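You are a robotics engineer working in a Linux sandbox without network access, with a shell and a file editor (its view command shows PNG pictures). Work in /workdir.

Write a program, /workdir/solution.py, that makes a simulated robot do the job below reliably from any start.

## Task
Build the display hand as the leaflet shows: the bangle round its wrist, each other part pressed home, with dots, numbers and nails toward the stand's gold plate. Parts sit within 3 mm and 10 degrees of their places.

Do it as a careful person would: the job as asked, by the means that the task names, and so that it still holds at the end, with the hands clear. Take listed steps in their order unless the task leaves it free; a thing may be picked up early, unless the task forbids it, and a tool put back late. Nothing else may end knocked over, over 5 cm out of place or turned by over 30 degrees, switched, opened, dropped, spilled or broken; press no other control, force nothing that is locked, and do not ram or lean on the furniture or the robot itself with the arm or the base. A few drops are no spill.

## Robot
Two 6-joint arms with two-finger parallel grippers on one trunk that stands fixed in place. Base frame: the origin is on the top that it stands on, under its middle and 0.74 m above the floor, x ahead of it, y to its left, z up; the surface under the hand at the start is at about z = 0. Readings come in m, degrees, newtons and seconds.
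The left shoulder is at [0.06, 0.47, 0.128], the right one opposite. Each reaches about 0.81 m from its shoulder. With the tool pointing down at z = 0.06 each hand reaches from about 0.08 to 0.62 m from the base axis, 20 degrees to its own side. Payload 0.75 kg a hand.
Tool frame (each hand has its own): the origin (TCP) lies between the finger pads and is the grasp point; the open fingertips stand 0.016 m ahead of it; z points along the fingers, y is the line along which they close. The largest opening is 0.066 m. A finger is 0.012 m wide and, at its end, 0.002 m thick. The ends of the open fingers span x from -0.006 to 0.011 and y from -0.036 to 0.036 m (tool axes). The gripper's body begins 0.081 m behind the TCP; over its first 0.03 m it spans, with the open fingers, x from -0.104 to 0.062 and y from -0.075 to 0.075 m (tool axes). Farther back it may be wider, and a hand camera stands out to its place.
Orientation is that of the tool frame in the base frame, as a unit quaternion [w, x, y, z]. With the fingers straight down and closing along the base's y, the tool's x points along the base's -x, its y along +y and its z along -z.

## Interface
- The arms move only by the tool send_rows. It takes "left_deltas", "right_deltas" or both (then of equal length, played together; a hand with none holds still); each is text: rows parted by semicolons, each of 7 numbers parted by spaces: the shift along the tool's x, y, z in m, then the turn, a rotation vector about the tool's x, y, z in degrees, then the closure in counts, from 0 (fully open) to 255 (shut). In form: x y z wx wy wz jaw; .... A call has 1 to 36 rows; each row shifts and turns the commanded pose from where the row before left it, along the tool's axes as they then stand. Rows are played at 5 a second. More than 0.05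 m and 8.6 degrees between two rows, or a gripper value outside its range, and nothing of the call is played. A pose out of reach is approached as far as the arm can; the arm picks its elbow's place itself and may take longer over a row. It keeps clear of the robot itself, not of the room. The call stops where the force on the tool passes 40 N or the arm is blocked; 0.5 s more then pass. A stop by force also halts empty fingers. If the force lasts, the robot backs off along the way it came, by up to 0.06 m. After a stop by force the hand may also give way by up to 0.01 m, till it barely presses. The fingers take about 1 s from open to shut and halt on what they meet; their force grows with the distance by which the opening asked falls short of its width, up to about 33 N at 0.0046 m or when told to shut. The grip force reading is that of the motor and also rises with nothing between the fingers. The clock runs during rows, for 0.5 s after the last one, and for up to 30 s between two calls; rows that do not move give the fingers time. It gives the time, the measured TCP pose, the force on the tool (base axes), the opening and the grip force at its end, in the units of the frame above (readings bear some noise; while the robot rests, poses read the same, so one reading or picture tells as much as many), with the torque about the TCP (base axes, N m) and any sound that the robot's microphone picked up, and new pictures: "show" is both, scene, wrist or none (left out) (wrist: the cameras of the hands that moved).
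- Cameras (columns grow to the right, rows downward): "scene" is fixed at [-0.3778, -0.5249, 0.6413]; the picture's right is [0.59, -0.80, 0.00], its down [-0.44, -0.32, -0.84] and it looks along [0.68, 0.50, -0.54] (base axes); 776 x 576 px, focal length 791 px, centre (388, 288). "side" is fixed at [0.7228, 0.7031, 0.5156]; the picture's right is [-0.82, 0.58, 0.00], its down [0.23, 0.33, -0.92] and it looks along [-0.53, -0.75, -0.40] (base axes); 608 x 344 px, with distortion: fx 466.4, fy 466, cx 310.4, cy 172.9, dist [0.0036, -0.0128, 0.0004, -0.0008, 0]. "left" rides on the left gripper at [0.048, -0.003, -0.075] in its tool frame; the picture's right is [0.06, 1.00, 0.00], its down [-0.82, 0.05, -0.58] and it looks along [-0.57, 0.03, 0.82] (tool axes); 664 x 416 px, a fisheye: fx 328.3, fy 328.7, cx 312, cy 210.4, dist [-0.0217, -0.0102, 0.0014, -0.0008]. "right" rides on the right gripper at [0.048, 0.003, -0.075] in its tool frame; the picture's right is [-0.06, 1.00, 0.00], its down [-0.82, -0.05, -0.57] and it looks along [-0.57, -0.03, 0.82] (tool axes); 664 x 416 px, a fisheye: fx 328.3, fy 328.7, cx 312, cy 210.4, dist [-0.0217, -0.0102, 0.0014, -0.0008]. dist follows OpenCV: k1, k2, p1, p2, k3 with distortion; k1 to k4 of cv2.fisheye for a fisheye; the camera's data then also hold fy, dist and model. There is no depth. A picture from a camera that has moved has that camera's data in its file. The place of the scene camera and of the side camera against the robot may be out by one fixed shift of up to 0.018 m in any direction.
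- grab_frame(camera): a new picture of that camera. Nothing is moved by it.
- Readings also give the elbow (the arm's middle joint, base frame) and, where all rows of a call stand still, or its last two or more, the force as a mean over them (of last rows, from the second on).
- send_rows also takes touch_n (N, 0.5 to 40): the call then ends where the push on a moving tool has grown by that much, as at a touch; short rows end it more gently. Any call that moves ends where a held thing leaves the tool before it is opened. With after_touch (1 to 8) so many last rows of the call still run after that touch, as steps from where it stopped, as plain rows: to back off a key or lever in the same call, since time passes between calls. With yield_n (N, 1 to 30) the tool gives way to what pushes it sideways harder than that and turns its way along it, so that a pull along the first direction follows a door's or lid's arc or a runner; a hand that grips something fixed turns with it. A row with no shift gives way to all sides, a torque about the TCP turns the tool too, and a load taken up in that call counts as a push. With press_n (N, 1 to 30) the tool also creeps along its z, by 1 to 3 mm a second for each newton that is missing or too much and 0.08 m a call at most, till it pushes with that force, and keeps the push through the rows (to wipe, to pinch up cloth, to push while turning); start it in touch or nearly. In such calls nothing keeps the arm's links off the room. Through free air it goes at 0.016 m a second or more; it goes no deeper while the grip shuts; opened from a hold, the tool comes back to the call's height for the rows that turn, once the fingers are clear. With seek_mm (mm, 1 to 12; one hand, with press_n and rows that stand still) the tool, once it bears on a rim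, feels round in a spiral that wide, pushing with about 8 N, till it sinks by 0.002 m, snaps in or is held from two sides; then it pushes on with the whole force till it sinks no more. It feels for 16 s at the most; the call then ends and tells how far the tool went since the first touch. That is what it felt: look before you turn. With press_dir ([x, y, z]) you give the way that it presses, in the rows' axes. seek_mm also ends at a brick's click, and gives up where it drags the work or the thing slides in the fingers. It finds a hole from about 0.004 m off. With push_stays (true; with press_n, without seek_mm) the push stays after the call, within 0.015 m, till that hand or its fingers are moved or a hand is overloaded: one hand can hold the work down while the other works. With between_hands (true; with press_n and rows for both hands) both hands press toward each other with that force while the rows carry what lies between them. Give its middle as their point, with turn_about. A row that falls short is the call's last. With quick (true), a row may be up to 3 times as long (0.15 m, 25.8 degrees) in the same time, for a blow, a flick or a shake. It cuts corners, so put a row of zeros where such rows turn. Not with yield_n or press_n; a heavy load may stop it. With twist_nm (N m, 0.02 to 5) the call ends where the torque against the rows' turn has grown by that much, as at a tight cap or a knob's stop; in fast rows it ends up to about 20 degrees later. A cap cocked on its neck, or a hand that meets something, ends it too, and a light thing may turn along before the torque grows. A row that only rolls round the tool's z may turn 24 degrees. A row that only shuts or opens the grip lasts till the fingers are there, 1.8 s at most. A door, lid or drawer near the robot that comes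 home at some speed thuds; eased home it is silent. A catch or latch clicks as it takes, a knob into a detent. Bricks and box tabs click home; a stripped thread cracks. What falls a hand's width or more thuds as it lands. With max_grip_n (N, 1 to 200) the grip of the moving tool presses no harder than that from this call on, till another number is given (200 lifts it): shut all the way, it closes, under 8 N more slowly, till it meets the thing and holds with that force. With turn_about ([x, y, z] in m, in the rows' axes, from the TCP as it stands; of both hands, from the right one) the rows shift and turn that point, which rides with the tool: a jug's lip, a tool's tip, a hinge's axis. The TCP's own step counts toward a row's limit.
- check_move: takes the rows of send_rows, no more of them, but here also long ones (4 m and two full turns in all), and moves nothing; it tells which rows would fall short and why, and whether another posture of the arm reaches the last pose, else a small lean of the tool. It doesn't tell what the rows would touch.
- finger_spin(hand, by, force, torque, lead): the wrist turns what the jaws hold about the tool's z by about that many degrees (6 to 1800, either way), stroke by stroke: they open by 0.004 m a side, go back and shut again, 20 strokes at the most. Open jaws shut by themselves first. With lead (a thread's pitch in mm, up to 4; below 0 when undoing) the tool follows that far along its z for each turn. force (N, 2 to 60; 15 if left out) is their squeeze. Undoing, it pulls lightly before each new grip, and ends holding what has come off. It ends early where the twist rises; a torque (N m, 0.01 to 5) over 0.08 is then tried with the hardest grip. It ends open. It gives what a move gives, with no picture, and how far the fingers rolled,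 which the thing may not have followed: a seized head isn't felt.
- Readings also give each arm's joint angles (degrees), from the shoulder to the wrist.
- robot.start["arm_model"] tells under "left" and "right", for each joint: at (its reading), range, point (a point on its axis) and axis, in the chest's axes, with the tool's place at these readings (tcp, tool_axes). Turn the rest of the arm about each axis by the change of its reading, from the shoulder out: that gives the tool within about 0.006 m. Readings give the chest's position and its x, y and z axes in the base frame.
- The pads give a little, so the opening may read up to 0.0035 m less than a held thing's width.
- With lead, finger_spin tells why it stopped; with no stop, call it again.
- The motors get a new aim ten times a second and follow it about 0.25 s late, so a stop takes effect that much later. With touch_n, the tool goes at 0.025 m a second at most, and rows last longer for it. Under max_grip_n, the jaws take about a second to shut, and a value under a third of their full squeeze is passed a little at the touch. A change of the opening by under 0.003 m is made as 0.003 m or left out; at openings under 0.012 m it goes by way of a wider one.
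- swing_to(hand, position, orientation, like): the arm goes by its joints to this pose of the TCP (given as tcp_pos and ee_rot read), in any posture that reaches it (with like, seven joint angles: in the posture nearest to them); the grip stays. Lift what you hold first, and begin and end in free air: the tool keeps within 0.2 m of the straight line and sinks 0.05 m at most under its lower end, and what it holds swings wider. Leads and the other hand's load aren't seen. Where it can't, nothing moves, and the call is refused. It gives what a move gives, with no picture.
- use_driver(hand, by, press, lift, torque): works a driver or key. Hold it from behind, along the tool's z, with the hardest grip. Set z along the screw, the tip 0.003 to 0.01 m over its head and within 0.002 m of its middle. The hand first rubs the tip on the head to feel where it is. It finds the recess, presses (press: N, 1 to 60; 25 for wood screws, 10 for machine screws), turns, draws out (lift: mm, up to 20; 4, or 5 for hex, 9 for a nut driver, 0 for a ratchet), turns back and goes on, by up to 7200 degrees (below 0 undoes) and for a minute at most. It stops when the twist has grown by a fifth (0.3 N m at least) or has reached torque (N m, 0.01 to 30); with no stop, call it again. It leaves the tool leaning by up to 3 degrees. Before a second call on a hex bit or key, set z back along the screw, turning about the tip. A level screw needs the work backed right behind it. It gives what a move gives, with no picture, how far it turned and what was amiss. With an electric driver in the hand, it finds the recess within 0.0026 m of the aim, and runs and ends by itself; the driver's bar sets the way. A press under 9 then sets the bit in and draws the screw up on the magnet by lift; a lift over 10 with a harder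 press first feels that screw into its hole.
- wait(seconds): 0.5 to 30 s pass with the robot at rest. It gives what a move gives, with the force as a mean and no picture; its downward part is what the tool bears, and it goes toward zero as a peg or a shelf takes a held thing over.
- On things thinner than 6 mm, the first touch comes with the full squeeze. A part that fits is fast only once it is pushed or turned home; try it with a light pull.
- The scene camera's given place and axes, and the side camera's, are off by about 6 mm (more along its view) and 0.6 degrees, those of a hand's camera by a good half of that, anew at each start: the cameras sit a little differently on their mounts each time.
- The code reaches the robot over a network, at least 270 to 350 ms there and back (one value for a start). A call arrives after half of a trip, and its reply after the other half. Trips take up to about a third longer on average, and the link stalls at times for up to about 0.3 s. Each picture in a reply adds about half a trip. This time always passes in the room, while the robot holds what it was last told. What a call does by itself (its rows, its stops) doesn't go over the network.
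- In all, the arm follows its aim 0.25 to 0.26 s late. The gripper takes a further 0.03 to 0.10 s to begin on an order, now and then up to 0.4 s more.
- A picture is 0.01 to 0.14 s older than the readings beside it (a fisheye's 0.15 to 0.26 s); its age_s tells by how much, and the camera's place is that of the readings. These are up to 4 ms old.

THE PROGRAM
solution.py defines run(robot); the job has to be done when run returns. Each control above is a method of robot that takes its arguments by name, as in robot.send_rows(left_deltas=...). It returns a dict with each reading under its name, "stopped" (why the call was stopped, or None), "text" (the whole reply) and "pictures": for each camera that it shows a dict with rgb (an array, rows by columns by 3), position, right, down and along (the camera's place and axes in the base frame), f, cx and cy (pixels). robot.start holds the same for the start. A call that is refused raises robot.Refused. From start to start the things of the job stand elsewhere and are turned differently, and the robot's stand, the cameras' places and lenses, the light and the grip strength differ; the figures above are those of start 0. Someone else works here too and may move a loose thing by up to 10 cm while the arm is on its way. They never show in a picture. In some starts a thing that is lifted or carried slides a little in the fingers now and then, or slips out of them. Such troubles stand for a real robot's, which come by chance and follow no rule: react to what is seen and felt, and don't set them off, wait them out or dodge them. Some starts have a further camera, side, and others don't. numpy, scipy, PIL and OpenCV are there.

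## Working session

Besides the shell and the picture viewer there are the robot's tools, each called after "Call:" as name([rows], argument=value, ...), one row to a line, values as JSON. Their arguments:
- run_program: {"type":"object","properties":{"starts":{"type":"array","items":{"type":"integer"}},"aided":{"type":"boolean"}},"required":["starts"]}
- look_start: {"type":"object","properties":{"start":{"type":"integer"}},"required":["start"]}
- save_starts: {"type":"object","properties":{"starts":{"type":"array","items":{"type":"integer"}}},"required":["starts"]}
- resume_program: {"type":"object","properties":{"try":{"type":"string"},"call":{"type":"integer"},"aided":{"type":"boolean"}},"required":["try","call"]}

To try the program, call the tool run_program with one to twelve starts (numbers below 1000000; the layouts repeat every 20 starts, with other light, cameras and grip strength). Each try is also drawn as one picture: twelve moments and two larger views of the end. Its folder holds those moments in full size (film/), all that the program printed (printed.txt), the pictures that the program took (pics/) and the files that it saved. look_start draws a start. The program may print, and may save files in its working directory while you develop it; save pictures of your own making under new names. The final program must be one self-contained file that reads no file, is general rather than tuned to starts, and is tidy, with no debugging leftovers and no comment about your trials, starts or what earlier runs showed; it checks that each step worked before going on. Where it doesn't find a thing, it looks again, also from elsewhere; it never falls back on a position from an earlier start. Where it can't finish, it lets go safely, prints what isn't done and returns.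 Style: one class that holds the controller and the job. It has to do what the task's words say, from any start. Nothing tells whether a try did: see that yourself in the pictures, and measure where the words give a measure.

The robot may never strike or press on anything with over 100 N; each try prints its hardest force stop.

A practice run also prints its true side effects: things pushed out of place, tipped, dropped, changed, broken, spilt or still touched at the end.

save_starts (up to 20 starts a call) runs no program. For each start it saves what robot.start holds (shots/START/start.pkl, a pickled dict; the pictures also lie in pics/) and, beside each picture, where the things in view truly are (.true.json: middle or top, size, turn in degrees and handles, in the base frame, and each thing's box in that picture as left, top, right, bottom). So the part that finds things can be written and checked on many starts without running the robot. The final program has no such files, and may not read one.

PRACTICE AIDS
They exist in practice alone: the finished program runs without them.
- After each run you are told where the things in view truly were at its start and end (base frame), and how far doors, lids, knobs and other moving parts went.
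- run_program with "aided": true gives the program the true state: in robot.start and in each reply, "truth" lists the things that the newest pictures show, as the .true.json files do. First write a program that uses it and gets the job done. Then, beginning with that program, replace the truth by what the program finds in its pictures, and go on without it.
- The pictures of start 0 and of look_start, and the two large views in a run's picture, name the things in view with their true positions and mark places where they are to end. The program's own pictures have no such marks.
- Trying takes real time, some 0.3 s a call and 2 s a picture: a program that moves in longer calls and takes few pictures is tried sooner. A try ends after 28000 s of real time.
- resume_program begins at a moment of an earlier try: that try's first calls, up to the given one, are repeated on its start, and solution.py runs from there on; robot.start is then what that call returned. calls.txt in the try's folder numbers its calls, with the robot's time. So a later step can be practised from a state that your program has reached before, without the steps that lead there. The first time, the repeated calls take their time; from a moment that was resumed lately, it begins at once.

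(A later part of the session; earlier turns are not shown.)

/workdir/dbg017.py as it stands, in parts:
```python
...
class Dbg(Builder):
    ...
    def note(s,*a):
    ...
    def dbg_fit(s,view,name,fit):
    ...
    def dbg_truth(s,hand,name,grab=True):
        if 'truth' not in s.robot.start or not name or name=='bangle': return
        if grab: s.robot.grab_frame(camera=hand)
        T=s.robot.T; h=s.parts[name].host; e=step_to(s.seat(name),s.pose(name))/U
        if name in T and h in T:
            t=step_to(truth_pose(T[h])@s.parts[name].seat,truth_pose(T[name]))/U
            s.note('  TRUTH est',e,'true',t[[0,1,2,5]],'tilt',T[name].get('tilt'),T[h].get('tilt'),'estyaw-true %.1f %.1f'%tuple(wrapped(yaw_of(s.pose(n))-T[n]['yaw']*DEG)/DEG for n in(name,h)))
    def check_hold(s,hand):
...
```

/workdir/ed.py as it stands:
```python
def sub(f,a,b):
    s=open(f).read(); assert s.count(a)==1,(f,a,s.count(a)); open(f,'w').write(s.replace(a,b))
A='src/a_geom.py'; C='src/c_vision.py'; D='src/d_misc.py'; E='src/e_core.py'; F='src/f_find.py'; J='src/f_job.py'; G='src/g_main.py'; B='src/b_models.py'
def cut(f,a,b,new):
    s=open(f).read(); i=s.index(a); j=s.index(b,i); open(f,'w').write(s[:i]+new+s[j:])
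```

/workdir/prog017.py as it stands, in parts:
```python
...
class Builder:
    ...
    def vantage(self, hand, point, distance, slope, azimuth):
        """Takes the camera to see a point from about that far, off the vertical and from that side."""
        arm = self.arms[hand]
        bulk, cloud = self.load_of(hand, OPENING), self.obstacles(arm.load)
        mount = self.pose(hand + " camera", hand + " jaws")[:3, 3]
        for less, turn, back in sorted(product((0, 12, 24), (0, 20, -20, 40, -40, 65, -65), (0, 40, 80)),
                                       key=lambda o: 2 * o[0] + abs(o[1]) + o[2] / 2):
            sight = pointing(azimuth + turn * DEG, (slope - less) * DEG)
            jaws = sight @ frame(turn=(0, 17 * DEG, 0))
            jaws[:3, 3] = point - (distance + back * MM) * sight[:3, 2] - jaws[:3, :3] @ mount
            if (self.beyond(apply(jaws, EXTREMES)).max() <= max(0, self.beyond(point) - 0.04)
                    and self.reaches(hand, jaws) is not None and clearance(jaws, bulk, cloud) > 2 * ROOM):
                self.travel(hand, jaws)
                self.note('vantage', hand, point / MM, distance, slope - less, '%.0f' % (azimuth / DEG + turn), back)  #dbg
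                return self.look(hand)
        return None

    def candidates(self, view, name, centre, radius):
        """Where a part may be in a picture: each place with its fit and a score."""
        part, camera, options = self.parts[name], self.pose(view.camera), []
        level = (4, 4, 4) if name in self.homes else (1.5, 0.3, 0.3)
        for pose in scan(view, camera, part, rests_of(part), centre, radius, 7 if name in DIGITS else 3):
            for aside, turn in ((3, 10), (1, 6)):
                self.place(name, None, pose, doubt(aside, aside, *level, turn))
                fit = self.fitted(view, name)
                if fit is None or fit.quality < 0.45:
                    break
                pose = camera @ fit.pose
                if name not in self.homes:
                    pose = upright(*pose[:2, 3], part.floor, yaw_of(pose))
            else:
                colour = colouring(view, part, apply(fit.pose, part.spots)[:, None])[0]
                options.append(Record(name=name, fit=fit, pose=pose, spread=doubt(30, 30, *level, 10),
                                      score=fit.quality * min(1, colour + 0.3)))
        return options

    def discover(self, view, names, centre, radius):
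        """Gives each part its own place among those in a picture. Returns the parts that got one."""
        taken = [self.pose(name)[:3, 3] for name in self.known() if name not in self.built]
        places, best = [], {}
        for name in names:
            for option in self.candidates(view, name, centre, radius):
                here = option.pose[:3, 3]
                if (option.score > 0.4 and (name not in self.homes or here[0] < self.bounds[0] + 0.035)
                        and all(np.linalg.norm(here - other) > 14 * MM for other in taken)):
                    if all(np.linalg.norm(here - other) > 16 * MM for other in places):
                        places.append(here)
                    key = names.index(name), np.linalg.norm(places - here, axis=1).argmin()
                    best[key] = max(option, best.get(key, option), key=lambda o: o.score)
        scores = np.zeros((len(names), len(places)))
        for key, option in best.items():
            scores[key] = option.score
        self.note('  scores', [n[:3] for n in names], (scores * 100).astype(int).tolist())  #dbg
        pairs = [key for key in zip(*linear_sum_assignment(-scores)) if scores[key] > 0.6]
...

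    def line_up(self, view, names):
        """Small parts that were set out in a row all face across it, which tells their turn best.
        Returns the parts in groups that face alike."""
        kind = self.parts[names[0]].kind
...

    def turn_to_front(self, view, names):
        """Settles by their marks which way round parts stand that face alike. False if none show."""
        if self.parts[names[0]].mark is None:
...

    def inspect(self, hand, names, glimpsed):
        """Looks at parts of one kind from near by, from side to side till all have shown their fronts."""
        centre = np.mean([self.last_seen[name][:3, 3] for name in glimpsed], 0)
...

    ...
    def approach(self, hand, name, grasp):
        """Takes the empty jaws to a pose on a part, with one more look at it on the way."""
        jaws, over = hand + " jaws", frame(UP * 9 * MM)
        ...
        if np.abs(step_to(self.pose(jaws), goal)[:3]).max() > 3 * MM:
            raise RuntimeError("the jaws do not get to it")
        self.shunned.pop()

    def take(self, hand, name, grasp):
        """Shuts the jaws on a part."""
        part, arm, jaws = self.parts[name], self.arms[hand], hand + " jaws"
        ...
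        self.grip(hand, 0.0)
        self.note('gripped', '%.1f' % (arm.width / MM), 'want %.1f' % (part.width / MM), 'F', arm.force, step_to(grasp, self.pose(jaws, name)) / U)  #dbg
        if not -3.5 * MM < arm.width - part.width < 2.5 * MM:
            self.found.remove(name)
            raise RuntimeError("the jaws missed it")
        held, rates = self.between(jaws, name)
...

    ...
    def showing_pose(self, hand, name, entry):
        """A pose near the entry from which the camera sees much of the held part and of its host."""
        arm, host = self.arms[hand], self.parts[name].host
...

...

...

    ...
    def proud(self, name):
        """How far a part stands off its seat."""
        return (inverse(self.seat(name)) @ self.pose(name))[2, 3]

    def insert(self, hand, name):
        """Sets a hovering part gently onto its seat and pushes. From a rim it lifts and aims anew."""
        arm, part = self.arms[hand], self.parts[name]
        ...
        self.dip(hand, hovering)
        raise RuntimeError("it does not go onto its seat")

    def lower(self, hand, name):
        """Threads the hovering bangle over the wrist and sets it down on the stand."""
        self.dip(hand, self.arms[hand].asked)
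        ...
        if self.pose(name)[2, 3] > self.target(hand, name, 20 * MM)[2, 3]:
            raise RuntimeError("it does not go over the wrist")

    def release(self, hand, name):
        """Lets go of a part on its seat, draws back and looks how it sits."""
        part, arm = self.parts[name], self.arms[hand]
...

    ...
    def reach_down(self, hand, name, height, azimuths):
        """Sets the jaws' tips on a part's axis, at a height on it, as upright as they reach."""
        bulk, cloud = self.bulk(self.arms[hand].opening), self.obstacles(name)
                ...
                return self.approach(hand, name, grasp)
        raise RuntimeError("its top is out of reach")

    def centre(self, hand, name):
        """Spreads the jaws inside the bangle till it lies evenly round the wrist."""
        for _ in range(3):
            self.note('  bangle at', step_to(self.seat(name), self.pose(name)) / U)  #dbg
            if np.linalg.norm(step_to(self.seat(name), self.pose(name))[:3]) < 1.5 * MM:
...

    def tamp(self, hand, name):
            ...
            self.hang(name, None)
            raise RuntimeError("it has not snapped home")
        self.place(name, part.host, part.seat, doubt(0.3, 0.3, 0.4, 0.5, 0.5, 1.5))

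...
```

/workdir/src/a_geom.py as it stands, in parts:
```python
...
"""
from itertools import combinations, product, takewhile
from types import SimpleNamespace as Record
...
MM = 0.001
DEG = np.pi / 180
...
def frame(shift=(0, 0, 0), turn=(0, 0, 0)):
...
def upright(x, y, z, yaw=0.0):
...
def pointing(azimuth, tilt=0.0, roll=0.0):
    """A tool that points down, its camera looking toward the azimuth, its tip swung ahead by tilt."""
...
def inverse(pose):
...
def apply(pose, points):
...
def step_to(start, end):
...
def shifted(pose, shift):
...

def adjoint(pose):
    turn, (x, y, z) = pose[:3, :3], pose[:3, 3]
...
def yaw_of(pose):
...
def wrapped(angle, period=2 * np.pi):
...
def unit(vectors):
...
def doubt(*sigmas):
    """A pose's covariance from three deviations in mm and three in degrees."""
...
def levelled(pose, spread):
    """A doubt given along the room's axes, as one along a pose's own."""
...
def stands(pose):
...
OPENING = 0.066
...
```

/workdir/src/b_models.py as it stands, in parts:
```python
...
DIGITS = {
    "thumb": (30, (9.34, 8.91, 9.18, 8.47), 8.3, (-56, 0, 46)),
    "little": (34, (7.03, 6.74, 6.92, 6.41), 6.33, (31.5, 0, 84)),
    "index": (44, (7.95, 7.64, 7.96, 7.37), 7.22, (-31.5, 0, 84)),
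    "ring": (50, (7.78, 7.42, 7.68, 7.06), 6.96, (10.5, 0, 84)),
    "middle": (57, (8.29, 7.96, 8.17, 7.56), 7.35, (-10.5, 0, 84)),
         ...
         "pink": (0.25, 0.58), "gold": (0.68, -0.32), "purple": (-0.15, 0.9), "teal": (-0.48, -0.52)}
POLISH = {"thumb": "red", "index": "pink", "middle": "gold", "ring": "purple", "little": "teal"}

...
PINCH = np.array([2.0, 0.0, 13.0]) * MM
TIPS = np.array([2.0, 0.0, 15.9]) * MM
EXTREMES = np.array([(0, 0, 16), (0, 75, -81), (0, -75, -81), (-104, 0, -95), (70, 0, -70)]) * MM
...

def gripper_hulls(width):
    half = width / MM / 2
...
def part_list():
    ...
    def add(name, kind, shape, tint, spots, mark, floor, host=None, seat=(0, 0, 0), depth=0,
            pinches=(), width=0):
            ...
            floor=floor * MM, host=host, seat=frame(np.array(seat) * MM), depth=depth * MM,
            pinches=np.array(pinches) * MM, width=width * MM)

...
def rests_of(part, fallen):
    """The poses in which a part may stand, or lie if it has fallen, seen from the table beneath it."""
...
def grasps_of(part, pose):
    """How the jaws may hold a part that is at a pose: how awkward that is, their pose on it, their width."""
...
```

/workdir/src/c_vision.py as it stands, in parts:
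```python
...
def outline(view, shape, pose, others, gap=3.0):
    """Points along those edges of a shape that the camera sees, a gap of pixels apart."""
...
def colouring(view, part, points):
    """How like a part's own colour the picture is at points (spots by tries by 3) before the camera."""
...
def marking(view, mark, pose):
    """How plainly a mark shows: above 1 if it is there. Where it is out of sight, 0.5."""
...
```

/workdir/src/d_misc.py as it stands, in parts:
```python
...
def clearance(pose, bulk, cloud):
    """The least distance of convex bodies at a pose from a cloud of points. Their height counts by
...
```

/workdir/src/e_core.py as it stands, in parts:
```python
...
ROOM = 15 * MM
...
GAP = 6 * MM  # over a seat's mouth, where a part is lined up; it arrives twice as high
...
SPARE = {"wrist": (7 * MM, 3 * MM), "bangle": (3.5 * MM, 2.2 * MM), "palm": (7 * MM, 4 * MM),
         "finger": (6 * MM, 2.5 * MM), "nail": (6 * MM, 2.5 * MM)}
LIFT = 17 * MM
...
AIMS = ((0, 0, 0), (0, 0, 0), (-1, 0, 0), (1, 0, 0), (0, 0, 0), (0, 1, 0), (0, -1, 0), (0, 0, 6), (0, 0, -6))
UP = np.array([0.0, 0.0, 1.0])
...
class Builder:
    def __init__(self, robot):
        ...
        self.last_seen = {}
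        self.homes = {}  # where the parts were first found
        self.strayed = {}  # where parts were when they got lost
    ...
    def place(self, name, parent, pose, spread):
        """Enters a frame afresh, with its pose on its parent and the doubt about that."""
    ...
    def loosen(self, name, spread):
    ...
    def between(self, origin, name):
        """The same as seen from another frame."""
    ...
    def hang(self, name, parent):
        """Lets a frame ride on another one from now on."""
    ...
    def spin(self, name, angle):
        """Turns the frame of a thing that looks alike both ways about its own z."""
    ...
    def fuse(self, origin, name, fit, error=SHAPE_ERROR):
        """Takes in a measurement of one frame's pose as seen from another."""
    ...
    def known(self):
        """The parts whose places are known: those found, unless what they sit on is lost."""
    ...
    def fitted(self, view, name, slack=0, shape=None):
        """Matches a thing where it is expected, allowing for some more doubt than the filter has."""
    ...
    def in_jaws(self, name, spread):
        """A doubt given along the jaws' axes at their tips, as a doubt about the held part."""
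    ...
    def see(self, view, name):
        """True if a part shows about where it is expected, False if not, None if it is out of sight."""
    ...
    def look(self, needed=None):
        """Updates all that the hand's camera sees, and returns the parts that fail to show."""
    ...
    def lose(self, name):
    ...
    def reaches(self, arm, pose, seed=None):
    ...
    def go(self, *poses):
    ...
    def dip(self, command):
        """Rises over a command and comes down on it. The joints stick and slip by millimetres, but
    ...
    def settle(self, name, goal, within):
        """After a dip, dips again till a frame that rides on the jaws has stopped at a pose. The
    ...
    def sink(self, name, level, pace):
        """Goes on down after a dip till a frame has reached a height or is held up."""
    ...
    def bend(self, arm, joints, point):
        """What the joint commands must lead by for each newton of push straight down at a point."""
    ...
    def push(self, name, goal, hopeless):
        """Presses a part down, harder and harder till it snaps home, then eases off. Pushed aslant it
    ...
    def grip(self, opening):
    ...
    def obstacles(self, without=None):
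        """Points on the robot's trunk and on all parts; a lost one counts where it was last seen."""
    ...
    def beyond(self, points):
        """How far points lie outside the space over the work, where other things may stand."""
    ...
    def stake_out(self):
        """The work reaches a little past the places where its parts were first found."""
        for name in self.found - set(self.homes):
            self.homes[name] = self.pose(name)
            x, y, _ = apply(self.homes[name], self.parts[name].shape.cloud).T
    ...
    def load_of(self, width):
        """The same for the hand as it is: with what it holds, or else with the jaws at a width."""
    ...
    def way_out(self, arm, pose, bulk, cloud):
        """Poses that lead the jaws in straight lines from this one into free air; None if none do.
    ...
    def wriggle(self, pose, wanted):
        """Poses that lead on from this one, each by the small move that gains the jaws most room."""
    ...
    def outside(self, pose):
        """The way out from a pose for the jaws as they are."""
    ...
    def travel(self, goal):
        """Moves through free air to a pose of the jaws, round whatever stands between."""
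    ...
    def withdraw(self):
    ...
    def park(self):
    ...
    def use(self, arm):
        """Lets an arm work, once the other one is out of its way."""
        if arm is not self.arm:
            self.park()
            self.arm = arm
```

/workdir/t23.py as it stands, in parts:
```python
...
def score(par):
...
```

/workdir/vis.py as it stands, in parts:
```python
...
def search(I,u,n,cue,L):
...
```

```bash
cd /workdir && cat > src/f_find.py <<'EOF'

    # ------------------------------------------------------------ finding

    def vantage(self, point, distance, slope, azimuth):
        """Takes the camera to see a point from about that far, off the vertical and from that side."""
        arm = self.arm
        bulk, cloud = self.load_of(OPENING), self.obstacles(self.load)
        mount = self.pose(arm.camera, arm.jaws)[:3, 3]
        for less, turn, back in sorted(product((0, 12, 24), (0, 20, -20, 40, -40, 65, -65), (0, 40, 80)),
                                       key=lambda o: 2 * o[0] + abs(o[1]) + o[2] / 2):
            sight = pointing(azimuth + turn * DEG, (slope - less) * DEG)
            jaws = sight @ frame(turn=(0, 17 * DEG, 0))
            jaws[:3, 3] = point - (distance + back * MM) * sight[:3, 2] - jaws[:3, :3] @ mount
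            if (self.beyond(apply(jaws, EXTREMES)).max() <= max(0, self.beyond(point) - 0.04)
                    and self.reaches(arm, jaws) is not None and clearance(jaws, bulk, cloud) > 2 * ROOM):
                self.travel(jaws)
                self.note('vantage', arm.hand, point / MM, distance, slope - less, '%.0f' % (azimuth / DEG + turn), back)  #dbg
                if self.load is None and arm.opening < OPENING:
                    self.grip(OPENING)
                self.look()
                return arm.view
        return None

    def candidates(self, view, name, centre, radius):
        """Where a part may be in a picture: each place with its fit and a score."""
        part, camera, options = self.parts[name], self.pose(view.camera), []
        fallen = name in self.strayed and name != "stand"
        level = (1.5, 0.3, 0.3) if not fallen else (12, 12, 12) if name == "bangle" else (3, 4, 4)
        rests = rests_of(part, fallen)
        if name in DIGITS and name in self.homes:
            rests = [upright(0, 0, part.floor, yaw_of(self.homes[name]))]
        for pose in scan(view, camera, part, rests, centre, radius, 7 if fallen or name in DIGITS else 3):
            roll = doubt(0, 0, 0, 0, 0, 25 * (part.kind == "nail" and not stands(pose)))
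            for aside, turn in ((3, 10), (1, 6)):
                self.place(name, None, pose, levelled(pose, doubt(aside, aside, *level, turn)) + roll)
                fit = self.fitted(view, name)
                if fit is None or fit.quality < 0.45:
                    break
                pose = camera @ fit.pose
                if not fallen:
                    pose = upright(*pose[:2, 3], part.floor, yaw_of(pose))
            else:
                colour = colouring(view, part, apply(fit.pose, part.spots)[:, None])[0]
                options.append(Record(name=name, fit=fit, pose=pose, score=fit.quality * min(1, colour + 0.3),
                                      spread=levelled(pose, doubt(30, 30, *level, 10)) + roll))
        return options

    def empty(self, pose):
        """True if the jaws have more than once shut on nothing there."""
        return sum(apart(pose, miss) < 14 * MM for miss in self.misses) > 1

    def discover(self, view, names, centre, radius):
        """Gives each part its own place among those in a picture. Returns the parts that got one."""
        taken = [self.pose(name) for name in self.known() if name not in self.built + ["stand"]]
        places, best = [], {}
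        for name in names:
            for option in self.candidates(view, name, centre, radius):
                leaflet = name in self.homes and option.pose[0, 3] > self.bounds[0] + 0.035
                if (option.score > 0.4 and not leaflet and not self.empty(option.pose)
                        and all(apart(option.pose, other) > 14 * MM for other in taken)):
                    if all(apart(option.pose, other) > 16 * MM for other in places):
                        places.append(option.pose)
                    key = names.index(name), np.argmin([apart(option.pose, other) for other in places])
                    best[key] = max(option, best.get(key, option), key=lambda o: o.score)
        scores = np.zeros((len(names), len(places)))
        for key, option in best.items():
            scores[key] = option.score
        self.note('  scores', [n[:3] for n in names], (scores * 100).astype(int).tolist())  #dbg
        pairs = [key for key in zip(*linear_sum_assignment(-scores)) if scores[key] > 0.6]
        chosen = [best[key] for key in pairs
                  if len(pairs) == len(names) or scores[key] == scores[:, key[1]].max()]
        for option in chosen:
            self.place(option.name, None, option.pose, option.spread)
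            self.fuse(view.camera, option.name, option.fit)
            self.last_seen[option.name] = self.pose(option.name)
            self.dbg_fit(view, option.name, option.fit)  #dbg
        return [option.name for option in chosen]

    def line_up(self, view, names):
        """Small parts that were set out in a row all face across it, which tells their turn best.
        Returns the parts in groups that face alike."""
        kind = self.parts[names[0]].kind
        mates = [name for name in names + self.known() if self.parts[name].kind == kind
                 and self.nodes[name].parent is None and stands(self.pose(name))]
        spots = np.array([self.pose(name)[:2, 3] for name in mates])
        row = max([np.abs((spots - a) @ (unit(b - a)[::-1] * (1, -1))) < 2.5 * MM
                   for a, b in combinations(spots, 2)], key=np.sum, default=[])
        if np.sum(row) < 3:
            return [[name] for name in names]
        mates = list(compress(mates, row))
        along = np.linalg.svd(spots[row] - spots[row].mean(0))[2][0]
        votes = sum(self.pose(name)[:2, 0] * (1 if name in names else 5) for name in mates)
        yaw, lined = np.arctan2(*(along * np.sign(along @ votes))[::-1]), []
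        for name in mates:
            turn = wrapped(yaw - yaw_of(self.pose(name)))
            self.note('  row', name, '%.0f' % (turn / DEG))  #dbg
            alike = abs(wrapped(turn, np.pi)) < 25 * DEG if kind == "finger" else abs(turn) < 8 * DEG
            if alike or name not in self.strayed:
                self.spin(name, turn)
                self.loosen(name, doubt(1, 1, 0, 0, 0, 40))
                self.fuse(view.camera, name, Record(at=self.pose(name, view.camera), pull=np.zeros(6),
                                                    info=np.diag([0, 0, 0, 0, 0, 1 / DEG ** 2])))
                self.see(view, name)
                lined += [name] * (name in names)
        return [lined] * bool(lined) + [[name] for name in names if name not in lined]

    def turn_to_front(self, view, names):
        """Settles by their marks which way round parts stand that face alike. False if none show."""
        if self.parts[names[0]].mark is None or not stands(self.pose(names[0])):
            return True
        front, back = (np.mean([
            marking(view, self.parts[name].mark, self.pose(name, view.camera) @ upright(0, 0, 0, turn))
            for name in names]) for turn in (0, np.pi))
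        if names == ["stand"] and "stand" in self.strayed:
            unturned = self.pose("stand")[:3, 0] @ self.strayed["stand"][:3, 0] > 0
            front, back = front + 0.7 * unturned, back + 0.7 * (not unturned)
        self.note('  marks', names, '%.1f %.1f' % (front, back))  #dbg
        for name in names if back > front else []:
            self.spin(name, np.pi)
        return max(front, back) > max(1, 1.5 * min(front, back))

    def inspect(self, names, glimpsed):
        """Looks at parts of one kind from near by, from side to side till all have shown their fronts."""
        centre = np.mean([self.last_seen[name][:3, 3] for name in glimpsed], 0)
        outward = centre - (self.arm.chain.shoulder[:3, 3] if names == ["stand"] else 0)
        azimuth = np.arctan2(outward[1], outward[0]) / (1 if names == ["stand"] else 3)
        for turn in (0, 50, -50, 100, -100):
            view = self.vantage(centre + UP * 20 * MM, 0.22, 42, azimuth + turn * DEG)
            missing = [name for name in names if name not in self.found]
            seen = self.discover(view, missing, centre, 0.11) if view else []
            for group in self.line_up(view, seen) if seen else []:
                if self.turn_to_front(view, group):
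                    self.found.update(group)
            if len(self.found & set(names)) >= len(glimpsed):
                return

    def survey(self, spot, names):
        """Looks for parts round a spot on the table: from high up, then from near by."""
        if self.load is None and abs(spot[1]) > 0.08:
            self.use(self.arms["left" if spot[1] > 0 else "right"])
        outward = spot - self.arm.chain.shoulder[:3, 3]
        view = self.vantage(spot, 0.34, 22, np.arctan2(outward[1], outward[0] + 0.1))
        missing = [name for name in names if name not in self.found]
        glimpsed = self.discover(view, missing, spot, 0.17) if view else []
        for kind in dict.fromkeys(self.parts[name].kind for name in glimpsed):
            self.inspect(*([name for name in group if self.parts[name].kind == kind]
                           for group in (missing, glimpsed)))
        self.stake_out()

    def sits(self, name):
        """True if a part that got lost over its seat turns out to have dropped onto it."""
        if (name == "stand" or name not in self.strayed or self.empty(self.seat(name))
                or apart(self.strayed[name], self.seat(name)) > self.parts[name].depth + 30 * MM):
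            return False
        self.look()
        self.perch(name)
        fit = self.fitted(self.arm.view, name)
        self.dbg_fit(self.arm.view, name, fit)  #dbg
        if fit is not None and fit.count > 35 and fit.quality > 0.7:
            self.fuse(self.arm.camera, name, fit)
            self.found.add(name)
        return name in self.found

    def fellows(self, name):
        return [other for other, part in self.parts.items() if part.side == self.parts[name].side]

    def locate(self, name):
        """Searches the table for a part, first where it is likely. True once it is found."""
        side = self.parts[name].side
        likely = self.last_seen.get(name, upright(0.23 + 0.04 * abs(side), 0.25 * side, 0))
        likely = np.clip(likely[:3, 3], (0.1, -1, 0), (self.bounds[0], 1, 0))
        grid = np.array(list(product((0.15, 0.33), np.linspace(-0.36, 0.36, 5), [0])))
        for spot in [likely] + sorted(grid, key=lambda spot: np.linalg.norm(spot - likely)):
            if name in self.found or self.sits(name):
                break
            self.survey(spot, self.fellows(name))
        return name in self.found
EOF
cat > src/f_iplan.py <<'EOF'

    # ------------------------------------------------------------ planning

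    def seat(self, name, above=0.0):
        part = self.parts[name]
        return self.pose(part.host) @ part.seat @ frame(UP * above)

    def free_rests(self, name):
        """Where a part may be set down: where it came from, or on the bare table between the trays."""
        home, cloud = self.homes[name], self.obstacles(name)
        if name in DIGITS:
            return [home]
        size = np.linalg.norm(self.parts[name].shape.cloud[:, :2], axis=1).max()
        trays = np.array([pose[:3, 3] for other, pose in self.homes.items() if other != "stand"])
        spots = product(np.arange(0.1, self.bounds[0] - 0.03 - size, 0.03),
                        self.homes["stand"][1, 3] + np.linspace(-0.09, 0.09, 5))
        bare = [upright(*spot, 0) for spot in spots
                if all(np.linalg.norm(points[:, :2] - spot, axis=1).min() > size + room
                       for points, room in ((cloud, 20 * MM), (trays, 60 * MM)))]
        return [pose @ upright(0, 0, 0, turn * DEG) for pose in [home] + bare for turn in range(0, 360, 45)]

    def holds(self, name, pose):
        """All ways of holding a part that is at a pose, as moves that have no stops yet."""
        return [Record(arm=arm, grasp=grasp, width=width, cost=awkward + (arm is not self.arm), stops=[])
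                for arm in self.arms.values() for awkward, grasp, width in grasps_of(self.parts[name], pose)]

    def risk(self, pose):
        """A cost for jaws that reach outside the work, or go where they have failed before."""
        near = [np.abs(step_to(pose, other) / ([0.02] * 3 + [0.4] * 3)).max() < 1 for other in self.shunned]
        return np.sum((self.beyond(apply(pose, EXTREMES)) / 0.025) ** 2) + 3 * sum(near)

    def via(self, name, moves, rests=None):
        """Adds a stop to those moves that reach it with room for the jaws: a rest, or else the seat."""
        part, cloud, seated, kept = self.parts[name], self.obstacles(name), rests is None, []
        rise = part.depth + 2 * GAP if seated else LIFT
        for move, pose in product(moves, [self.seat(name)] if seated else rests):
            pose = leaning(part, pose, move.grasp)
            jaws = [shifted(pose, UP * height) @ move.grasp for height in (0, rise, rise + 12 * MM)]
            joints = self.reaches(move.arm, jaws[1])
            if joints is None or any(self.reaches(move.arm, there, joints) is None for there in jaws[::2]):
                continue
            bulk = self.bulk(move.width + 2 * SPARE[part.kind][seated])
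            room = min(clearance(there, bulk, cloud) for there in jaws[:2])
            cost = strain(joints) + self.risk(jaws[0]) + max(0, 5 - room / MM) ** 2 / 4
            if seated and name != "bangle":
                cost += np.sum((30 * self.bend(move.arm, joints, pose[:3, 3]) / (5 * DEG)) ** 2)
            if room > 0.5 * MM:
                stop = Record(pose=pose, rise=rise, bulk=bulk, seated=seated)
                kept.append(Record(**{**vars(move), "cost": move.cost + cost, "stops": [stop] + move.stops}))
        return sorted(kept, key=lambda move: move.cost)

    def cheapest(self, name, moves):
        """The first of some moves with a way into free air from each of its stops, loaded and empty."""
        cloud, own = self.obstacles(name), self.parts[name].shape.cloud
        for move in moves[:60]:
            held = self.bulk(move.width, name, inverse(move.grasp))
            if all(self.way_out(move.arm, stop.pose @ move.grasp, stop.bulk, np.r_[cloud, apply(stop.pose, own)])
                   and self.way_out(move.arm, shifted(stop.pose, UP * stop.rise) @ move.grasp, held, cloud)
                   for stop in move.stops):
                return move
        return None

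    def plan(self, name):
        """Chooses an arm and a grasp that take a part to its seat. If it has fallen over, or no good
        grasp reaches both, the move only takes it to a rest from which one does."""
        here = self.pose(name)
        turns = [here @ upright(0, 0, 0, turn * DEG) for turn in range(0, 360, 30 if name == "bangle" else 360)]
        seating = self.via(name, self.holds(name, np.eye(4)))
        direct = self.cheapest(name, self.via(name, seating, turns)) if stands(here) else None
        worth = direct.cost - 6 if direct else np.inf
        seating = (move for move in seating if move.cost < worth and self.cheapest(name, [move]))
        onward = self.via(name, list(islice(seating, 6 * (name not in DIGITS))), self.free_rests(name))
        relays = []
        for later in islice(takewhile(lambda move: move.cost < worth and len(relays) < 4, onward), 60):
            resting = self.via(name, self.holds(name, here), [later.stops[0].pose])
            move = self.cheapest(name, [later]) and self.cheapest(name, self.via(name, resting, turns)[:5])
            relays += [(move.cost + later.cost, move)] if move else []
        if not relays and not direct:
            raise RuntimeError("no grasp reaches both the part and its seat")
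        move = min(relays, key=lambda relay: relay[0])[1] if relays else direct
        self.note('plan', name, 'cost %.2f' % move.cost, 'risk %.1f %.1f' % tuple(self.risk(s.pose @ move.grasp) for s in move.stops), move.arm.hand, 'RELAY %s %s direct %s' % ([round(r[0], 1) for r in relays], move.stops[1].pose[:3, 3] / MM, direct and '%.1f' % direct.cost) if relays else '', 'at', move.grasp[:3, 3] / MM, 'z', move.grasp[:3, 2], 'y', move.grasp[:3, 1], 'q', self.reaches(move.arm, move.stops[1].pose @ move.grasp) / DEG)  #dbg
        return move
EOF
cat > src/f_job.py <<'EOF'

    # ------------------------------------------------------------ taking and carrying

    def approach(self, name, grasp):
        """Takes the empty jaws to a pose on a part, with one more look at it on the way."""
        jaws, over = self.arm.jaws, frame(UP * 9 * MM)
        self.snapped = False
        way = inverse(self.pose(name)) @ self.outside(over @ self.pose(name) @ grasp)[::-1]
        self.travel(self.pose(name) @ way[0])
        self.look(name)
        self.stake_out()
        goal = self.pose(name) @ grasp
        self.shunned.append(goal)
        self.go(*self.pose(name) @ way, over @ goal)
        self.dip(self.arm.asked)
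        self.settle(jaws, over @ goal, 1 * MM)
        self.sink(jaws, goal[2, 3] - 1.2 * MM * (name == "bangle"), 6 * MM)
        self.note('  at', step_to(goal, self.pose(jaws)) / U, 'q', self.arm.joints / DEG)  #dbg
        if np.abs(step_to(self.pose(jaws), goal)[:3]).max() > 3 * MM:
            raise RuntimeError("the jaws do not get to it")
        self.shunned.pop()

    def take(self, name, grasp):
        """Shuts the jaws on a part."""
        arm, width = self.arm, self.move.width
        arm.opening = width + 2 * SPARE[self.parts[name].kind][0]
        self.approach(name, grasp)
        self.grip(0.0)
        self.note('gripped', '%.1f' % (arm.width / MM), 'want %.1f' % (width / MM), 'F', arm.force, step_to(grasp, self.pose(arm.jaws, name)) / U)  #dbg
        if not -3.5 * MM < arm.width - width < 2.5 * MM:
            self.misses.append(self.pose(name))
            self.lose(name)
            raise RuntimeError("the jaws missed it")
        held, rates = self.between(arm.jaws, name)
        unsure = np.diag([0, 0, 0, 0, 0, rates[5] @ self.cov @ rates[5]])
        held[1, 3] -= (held @ grasp @ frame(PINCH))[1, 3]
        self.load = name
        self.place(name, arm.jaws, held, unsure)
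        self.loosen(name, self.in_jaws(name, doubt(0.7, 0.3, 0.9, 5 if name == "bangle" else 0.8, 1.5, 1)))

    def pick(self, name):
        self.move = self.plan(name)
        while self.move.arm is not self.arm:
            self.use(self.move.arm)
            self.move = self.plan(name)
        self.spin(name, yaw_of(inverse(self.pose(name)) @ self.move.stops[0].pose))
        self.take(name, self.move.grasp)
        lifted = shifted(self.pose(self.arm.jaws), UP * LIFT)
        self.go(lifted, *self.outside(lifted))
        self.look()

    def target(self, goal):
        """The pose for the held part at a goal. The bangle keeps the slant it has in the jaws."""
        if self.load != "bangle":
            return goal
        slant, pinch = self.move.grasp @ self.pose(self.load, self.arm.jaws), apply(self.move.grasp, PINCH)
        return goal @ shifted(slant, pinch - apply(slant, pinch))

    def way_in(self, goal):
        """Poses that lead the jaws from free air to where the held part is at a goal."""
        there = self.target(goal) @ self.pose(self.arm.jaws, self.load)
        return self.outside(there)[::-1] + [there]

    def carry(self, goal):
        way = self.way_in(goal)
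        self.note('  way', [(p[:3, 3] - way[-1][:3, 3]) / MM for p in way[:-1]])  #dbg
        self.travel(way[0])
        self.go(*way)

    def set_down(self, name, rest):
        """Stands the held part down gently and draws back. Where it then is has to be seen anew."""
        self.carry(shifted(rest, UP * (LIFT + GAP)))
        self.dip(self.arm.asked)
        self.settle(name, self.target(shifted(rest, UP * LIFT)), (0.55 if name in DIGITS else 2) * MM)
        self.sink(name, self.target(rest)[2, 3] - 6 * MM, 3 * MM)
        self.note('  down', step_to(self.target(rest), self.pose(name)) / U, 'F', self.arm.force)  #dbg
        if name in DIGITS and apart(self.pose(name), rest) > 6 * MM:
            raise RuntimeError("it does not go back into its tray")
        self.lose(name)
        self.grip(self.move.width + 2 * SPARE[self.parts[name].kind][0])
        self.withdraw()

    def put_back(self, name):
        hold = Record(arm=self.arm, grasp=self.move.grasp, width=self.move.width, cost=0, stops=[])
        for rest in self.free_rests(name):
            move = self.cheapest(name, self.via(name, [hold], [rest]))
            if move:
                return self.set_down(name, move.stops[0].pose)
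        raise RuntimeError("there is no place to set it down")

    def showing_pose(self, name, entry):
        """A pose near the entry from which the camera sees much of the held part and of its host."""
        arm, host = self.arm, self.parts[name].host
        bulk, cloud = self.load_of(0), self.obstacles(name)
        mount, held = (self.pose(key, arm.jaws) for key in (arm.camera, name))

        def worth(pose):
            if self.reaches(arm, pose) is None or clearance(pose, bulk, cloud) < ROOM:
                return -1
            back = inverse(pose @ mount)
            scene = {key: (self.parts[key].shape, back @ self.pose(key)) for key in ["stand"] + self.built}
            scene[name] = (self.parts[name].shape, back @ pose @ held)
            return np.prod([10 + len(outline(arm.view, *scene[key], [scene[other] for other in scene
                                                                     if other != key]).cue)
                            for key in (name, host)])

        return max([entry] + [shifted(entry, (0.03 * np.cos(a), 0.03 * np.sin(a), 0.005))
                              for a in np.arange(8) * np.pi / 4], key=worth)

    def check_hold(self):
        """Looks at the work and at the held part, which may both have shifted. True unless it is askew."""
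        self.loosen("stand", doubt(0.4, 0.4, 0, 0, 0, 0.3))
        return self.load not in self.look("stand")

    def bring(self, name):
        """Takes the held part to hover over its seat, with a good look at both on the way."""
        height = self.parts[name].depth + 2 * GAP
        self.travel(self.showing_pose(name, self.way_in(self.seat(name, height))[0]))
        self.check_hold()
        self.carry(self.seat(name, height))

    # ------------------------------------------------------------ fitting

    def proud(self, name):
        """How far a part stands off its seat."""
        return (inverse(self.seat(name)) @ self.pose(name))[2, 3]

    def insert(self, name):
        """Sets a hovering part gently onto its seat and pushes. From a rim it lifts and aims anew."""
        arm, part = self.arm, self.parts[name]
        hovering, entered = arm.asked, max(part.depth - 4.5 * MM, 6.6 * MM)
        spacing = np.array([2.2, 1.5] if name == "palm" else [1.2, 1.2]) * MM
        for count, (x, y, turn) in enumerate(AIMS):
            if count in (1, 4, 7):
                self.withdraw()
                self.bring(name)
                hovering = arm.asked
            self.dip(hovering)
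            if not self.check_hold() and count and part.kind == "nail":
                break
            goal = self.seat(name, part.depth + GAP) @ upright(*spacing * (x, y), 0, turn * DEG)
            self.settle(name, goal, 0.55 * MM)
            self.dbg_truth(name)  #dbg
            hovering = arm.asked
            self.sink(name, self.seat(name)[2, 3], 3 * MM)
            aside = np.hypot(*step_to(goal, self.pose(name))[:2])
            self.note('  sunk', step_to(self.seat(name), self.pose(name)) / U, 'F', arm.force)  #dbg
            if not self.snapped: self.dbg_truth(name)  #dbg
            if self.snapped or aside < 1.1 * MM or self.proud(name) < entered:
                limit = entered if count < 2 else max(entered, part.depth - 2.2 * MM)
                self.push(name, goal, lambda: not -2.5 * MM < self.proud(name) < limit)
            if not self.snapped and self.proud(name) < entered:
                askew = name in self.look() and part.kind == "nail"
                self.dbg_truth(name, False)  #dbg
                if not askew and self.proud(name) < (3.5 * MM if part.kind == "nail" else entered):
                    return
            if self.snapped:
                return
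            self.dip(hovering)
        self.shunned.append(self.seat(name) @ self.move.grasp)
        raise RuntimeError("it does not go onto its seat")

    def lower(self, name):
        """Threads the hovering bangle over the wrist and sets it down on the stand."""
        self.dip(self.arm.asked)
        self.check_hold()
        for start, end in ((self.parts[name].depth + GAP, 46 * MM), (46 * MM, 0.5 * MM)):
            self.settle(name, self.target(self.seat(name, start)), 1 * MM)
            self.sink(name, self.target(self.seat(name, end))[2, 3], 6 * MM)
        self.note('  sunk', step_to(self.target(self.seat(name)), self.pose(name)) / U, 'F', self.arm.force)  #dbg
        if self.pose(name)[2, 3] > self.target(self.seat(name, 20 * MM))[2, 3]:
            raise RuntimeError("it does not go over the wrist")

    def perch(self, name):
        """Enters a part as let go on its seat, where it sits loosely unless it has snapped."""
        part = self.parts[name]
        if name == "bangle":
            self.place(name, part.host, part.seat, doubt(1.5, 3, 0.7, 1, 1, 1))
        elif self.snapped:
            self.place(name, part.host, part.seat, doubt(0.3, 0.3, 0.4, 0.5, 0.5, 1.5))
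        else:
            self.place(name, part.host, shifted(part.seat, UP * 3 * MM), doubt(0.7, 0.7, 2.5, 3, 3, 3))

    def release(self, name):
        """Lets go of a part on its seat, draws back and looks how it sits."""
        part, pose, cloud = self.parts[name], self.pose(self.arm.jaws), self.obstacles()
        self.load = None
        self.grip(max(part.width + 2 * (SPARE[part.kind][1] + np.array([0, 1, 2, 3.5]) * MM),
                      key=lambda width: clearance(pose, self.bulk(width), cloud)))
        self.perch(name)
        self.loosen("stand", doubt(1.5, 1.5, 0, 0, 0, 1.5))
        self.withdraw()
        self.look("stand")
        self.note('seated', name, step_to(self.seat(name), self.pose(name)) / U, self.snapped)  #dbg

    def reach_down(self, name, height, azimuths):
        """Sets the jaws' tips on a part's axis, at a height on it, as upright as they reach."""
        arm = self.arm
        bulk, cloud = self.bulk(arm.opening), self.obstacles(name)
        for tilt, azimuth in product((0, 6, 12, 19, 26), azimuths):
            grasp = frame(UP * height) @ pointing(azimuth * DEG, tilt * DEG) @ frame(-TIPS)
            pose = self.pose(name) @ grasp
            joints = self.reaches(arm, shifted(pose, UP * 20 * MM))
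            if joints is not None and joints[2] > 35 * DEG and self.way_out(arm, pose, bulk, cloud):
                return self.approach(name, grasp)
        raise RuntimeError("its top is out of reach")

    def centre(self, name):
        """Spreads the jaws inside the bangle till it lies evenly round the wrist."""
        for _ in range(3):
            self.note('  bangle at', step_to(self.seat(name), self.pose(name)) / U)  #dbg
            if apart(self.seat(name), self.pose(name)) < 1.5 * MM:
                return
            self.arm.opening = 45 * MM
            self.reach_down("wrist", 5 * MM, (0, 180))
            self.grip(51 * MM)
            self.grip(45 * MM)
            self.perch(name)
            self.loosen("stand", doubt(1, 1, 0, 0, 0, 1))
            self.withdraw()
            self.look(name)

    def tamp(self, name):
        """Presses again on a part that has not snapped: on its top, or a nail with a new, higher grip.
        If that won't do, it is to be taken off."""
        part, jaws = self.parts[name], self.arm.jaws
        if part.kind == "nail":
            self.take(name, shifted(self.move.grasp, UP * 6 * MM))
            self.push(name, self.pose(name), lambda: self.proud(name) < -6 * MM)
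            self.release(name)
        else:
            self.arm.opening, top = 0.0, part.shape.cloud[:, 2].max()
            self.reach_down(name, top + 2 * MM, range(0, 360, 30))
            self.sink(jaws, self.pose(jaws)[2, 3] - 10 * MM, 3 * MM)
            self.push(name, self.pose(name), lambda: self.pose(jaws, name)[2, 3] < top + 10 * MM)
            self.withdraw()
        if not self.snapped:
            self.hang(name, None)
            self.strayed[name] = self.pose(name)
            raise RuntimeError("it has not snapped home")
        self.perch(name)
EOF
cat > src/g_main.py <<'EOF'

    # ------------------------------------------------------------ the whole job

    def back_off(self):
        """Lets go of what is fast or was missed, and takes the hand into free air."""
        if self.load and self.snapped:
            self.release(self.load)
        if self.load is None and self.arm.opening == 0:
            self.grip(self.arm.width + 8 * MM)
        self.withdraw()
        self.go(*self.wriggle(self.pose(self.arm.jaws), 2 * ROOM))

    def advance(self, name, attempt):
        """Takes a part on from wherever it now is. True once it is home."""
        if "stand" not in self.homes:
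            self.use(self.arms["left"])
        if not self.locate("stand"):
            raise RuntimeError("the stand is nowhere to be seen")
        if self.load and (name not in DIGITS or attempt % 3 == 0):
            self.put_back(name)
        for other in self.fellows(name) if attempt == 0 else [name]:
            self.locate(other)
        if name not in self.found:
            raise RuntimeError("it is nowhere to be seen")
        if self.nodes[name].parent is None:
            self.pick(name)
            if not self.move.stops[1].seated:
                self.set_down(name, self.move.stops[1].pose)
                return False
        if self.load:
            self.bring(name)
            (self.lower if name == "bangle" else self.insert)(name)
            self.release(name)
        self.use(self.move.arm)
        if name == "bangle":
            self.centre(name)
        elif not self.snapped:
            self.tamp(name)
        self.built.append(name)
        return True

    def clear_away(self, attempt):
        """Sets down what the hand may still hold and takes it away from the work."""
        if self.load:
            self.back_off()
            self.put_back(self.load)
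        self.park()
        return True

    def persist(self, label, step):
        """Repeats a step till it is done. After a mishap the hand backs off first."""
        for attempt in range(12):
            try:
                self.note('=====', label, attempt)  #dbg
                if attempt:
                    self.back_off()
                if step(attempt):
                    return True
            except (RuntimeError, self.robot.Refused) as trouble:
                print(f"{label}: {trouble}")
                self.note('TROUBLE', label, trouble)  #dbg
        return False

    def build(self):
        steps = list(self.parts)[1:]
        for name in steps:
            if not self.persist(name, partial(self.advance, name)):
                print("Not fitted:", ", ".join(steps[len(self.built):]))
                break
        self.persist("clearing away", self.clear_away)


def run(robot):
    Builder(robot).build()
EOF
cat > e6.py <<'EOF'
from ed import *
sub(A,"from itertools import combinations, product, takewhile","from functools import lru_cache, partial\nfrom itertools import combinations, compress, islice, product, takewhile")
sub(A,"def adjoint(pose):","def apart(pose, other):\n    return np.linalg.norm(pose[:3, 3] - other[:3, 3])\n\n\ndef adjoint(pose):")
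sub(B,"def gripper_hulls(width):","@lru_cache\ndef gripper_hulls(width):")
sub(B,"pinches=np.array(pinches) * MM, width=width * MM)","pinches=np.array(pinches) * MM, width=width * MM, side=SIDES[kind])")
sub(B,'POLISH = {','# On which side of the table each kind of part is looked for first.\nSIDES = {"stand": 0, "wrist": 1, "bangle": 1, "palm": 1, "finger": -1, "nail": -1}\nPOLISH = {')
s=open(B).read()
i=s.index('# On which side'); j=s.index('POLISH = {'); blk=s[i:j]; s=s[:i]+s[j:]
k=s.index('\n',s.index('POLISH = {'))+1; s=s[:k]+blk+s[k:]
s+='''def leaning(part, pose, grasp):
    """A part that is held very aslant is stood down a little aslant too. It rights itself."""
    if grasp[2, 2] < -0.73 or not stands(pose):
        return pose
    lean = frame(turn=12 * DEG * unit(np.cross((0, 0, 1), grasp[:3, 2])))
    return pose @ shifted(lean, (0, 0, -apply(lean, part.shape.cloud)[:, 2].min()))


'''
open(B,'w').write(s)
sub(E,'''        """The work reaches a little past the places where its parts were first found."""
        for name in self.found - set(self.homes):
''','''        """Notes where the parts were set out. The work reaches a little past those places."""
        for name in self.found - {self.load, *self.strayed, *self.built}:
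''')
sub(E,"self.homes = {}  # where the parts were first found","self.homes = {}  # where the parts were set out")
sub(E,'''        """Lets an arm work, once the other one is out of its way."""
        if arm is not self.arm:
            self.park()
            self.arm = arm''','''        """Lets an arm work, once the other one is out of its way. It takes its bearings on the stand."""
        if arm is not self.arm:
            self.park()
            self.arm = arm
            if "stand" in self.found:
                self.vantage(self.pose("stand")[:3, 3] + UP * 58 * MM, 0.3, 30, -55 * arm.side * DEG)
''')
EOF
python3 e6.py && tail -c 400 src/e_core.py | cat -A | tail -4; tail -c 900 src/b_models.py
```

```text
            self.arm = arm$
            if "stand" in self.found:$
                self.vantage(self.pose("stand")[:3, 3] + UP * 58 * MM, 0.3, 30, -55 * arm.side * DEG)$
$
 if part.kind in ("finger", "nail") else (0, 180)
    rolls = (0, -7, 7) if part.kind == "palm" else (0,)
    for pinch, azimuth, tilt, roll in product(part.pinches, azimuths, (0, 6, 12, 19, 26, 34), rolls):
        awkward = ((tilt - 4) / 16) ** 2 + abs(roll) / 3 + (pinch[2] - part.pinches[0, 2]) / (5 * MM)
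        if part.kind == "bangle":
            roll = -20 * np.sign(pinch[1]) * np.cos(azimuth * DEG)
        way = pointing(azimuth * DEG, tilt * DEG, roll * DEG)
        yield awkward, frame(pinch) @ way @ frame(-PINCH), part.width


def leaning(part, pose, grasp):
    """A part that is held very aslant is stood down a little aslant too. It rights itself."""
    if grasp[2, 2] < -0.73 or not stands(pose):
        return pose
    lean = frame(turn=12 * DEG * unit(np.cross((0, 0, 1), grasp[:3, 2])))
    return pose @ shifted(lean, (0, 0, -apply(lean, part.shape.cloud)[:, 2].min()))
```

```bash
cd /workdir && cat > t50.py <<'EOF'
import re,glob,collections
for d in sorted(glob.glob('runs/017_*')):
    cur=None;held=False;out=collections.defaultdict(list)
    for l in open(d+'/notes.txt'):
        m=re.search(r'===== (.*) \d+',l)
        if m: cur=m.group(1)
        if 'gripped' in l: held=True
        if 'snap' in l and '!' in l: held=False
        if ' look ' in l and held and cur and 'nail' in cur:
            m=re.search(cur[:3]+r'N (\S+)/(\d+)/',l)
            out[cur[:3]].append(m.group(1)[1:]+'/'+m.group(2) if m else '-')
    print(d[-3:],' | '.join(k+' '+' '.join(v[:9]) for k,v in out.items()))
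EOF
python3 t50.py
```

```text
312 thu .90/70 - .82/45 .82/48
313 
314 thu .78/47 .82/51 .72/31 | lit .83/26 .85/38 - | ind .76/42 .74/43 .63/33 | rin .90/42 .86/36 .87/23 | mid .93/45 .90/34 .88/23
315 thu .76/46 .79/58 .72/39 | lit .72/36 .70/36 .77/26 | ind .88/44 .88/43 .79/30 | rin .94/40 .85/40 .88/29 | mid .91/47 .76/45 .80/32
316 thu .79/51 .57/58 .67/37 | lit .79/37 .79/44 .75/20 - | ind .87/47 .74/50 .66/37 | rin .92/48 .92/38 .91/37 | mid .84/50 .85/51 .70/31
317 thu .77/47 .78/61 .69/36 | lit .83/47 - .73/48 .74/44 .79/45 .80/44 - .53/45 -
318 thu .76/59 - .70/58 .53/44 - .71/64 .60/46 .51/33 .52/48
319 thu .84/45 .79/59 .62/31 | lit .83/31 - .80/41 .71/16 | ind .88/49 .88/48 .88/35 | rin .88/48 .88/42 .90/26 | mid .89/44 .88/42 .82/27
404 thu .80/43 .85/43 .67/19 | lit .81/43 .79/57 .73/52 .50/38 .41/55 .43/55 .39/49 .50/31 .42/42
406 thu .73/64 .73/73 .68/54 | lit .87/54 .73/57 .82/34 | ind .86/64 .78/63 .84/48 | rin .90/56 .90/56 .89/44 | mid .87/65 .91/68 .89/51
```

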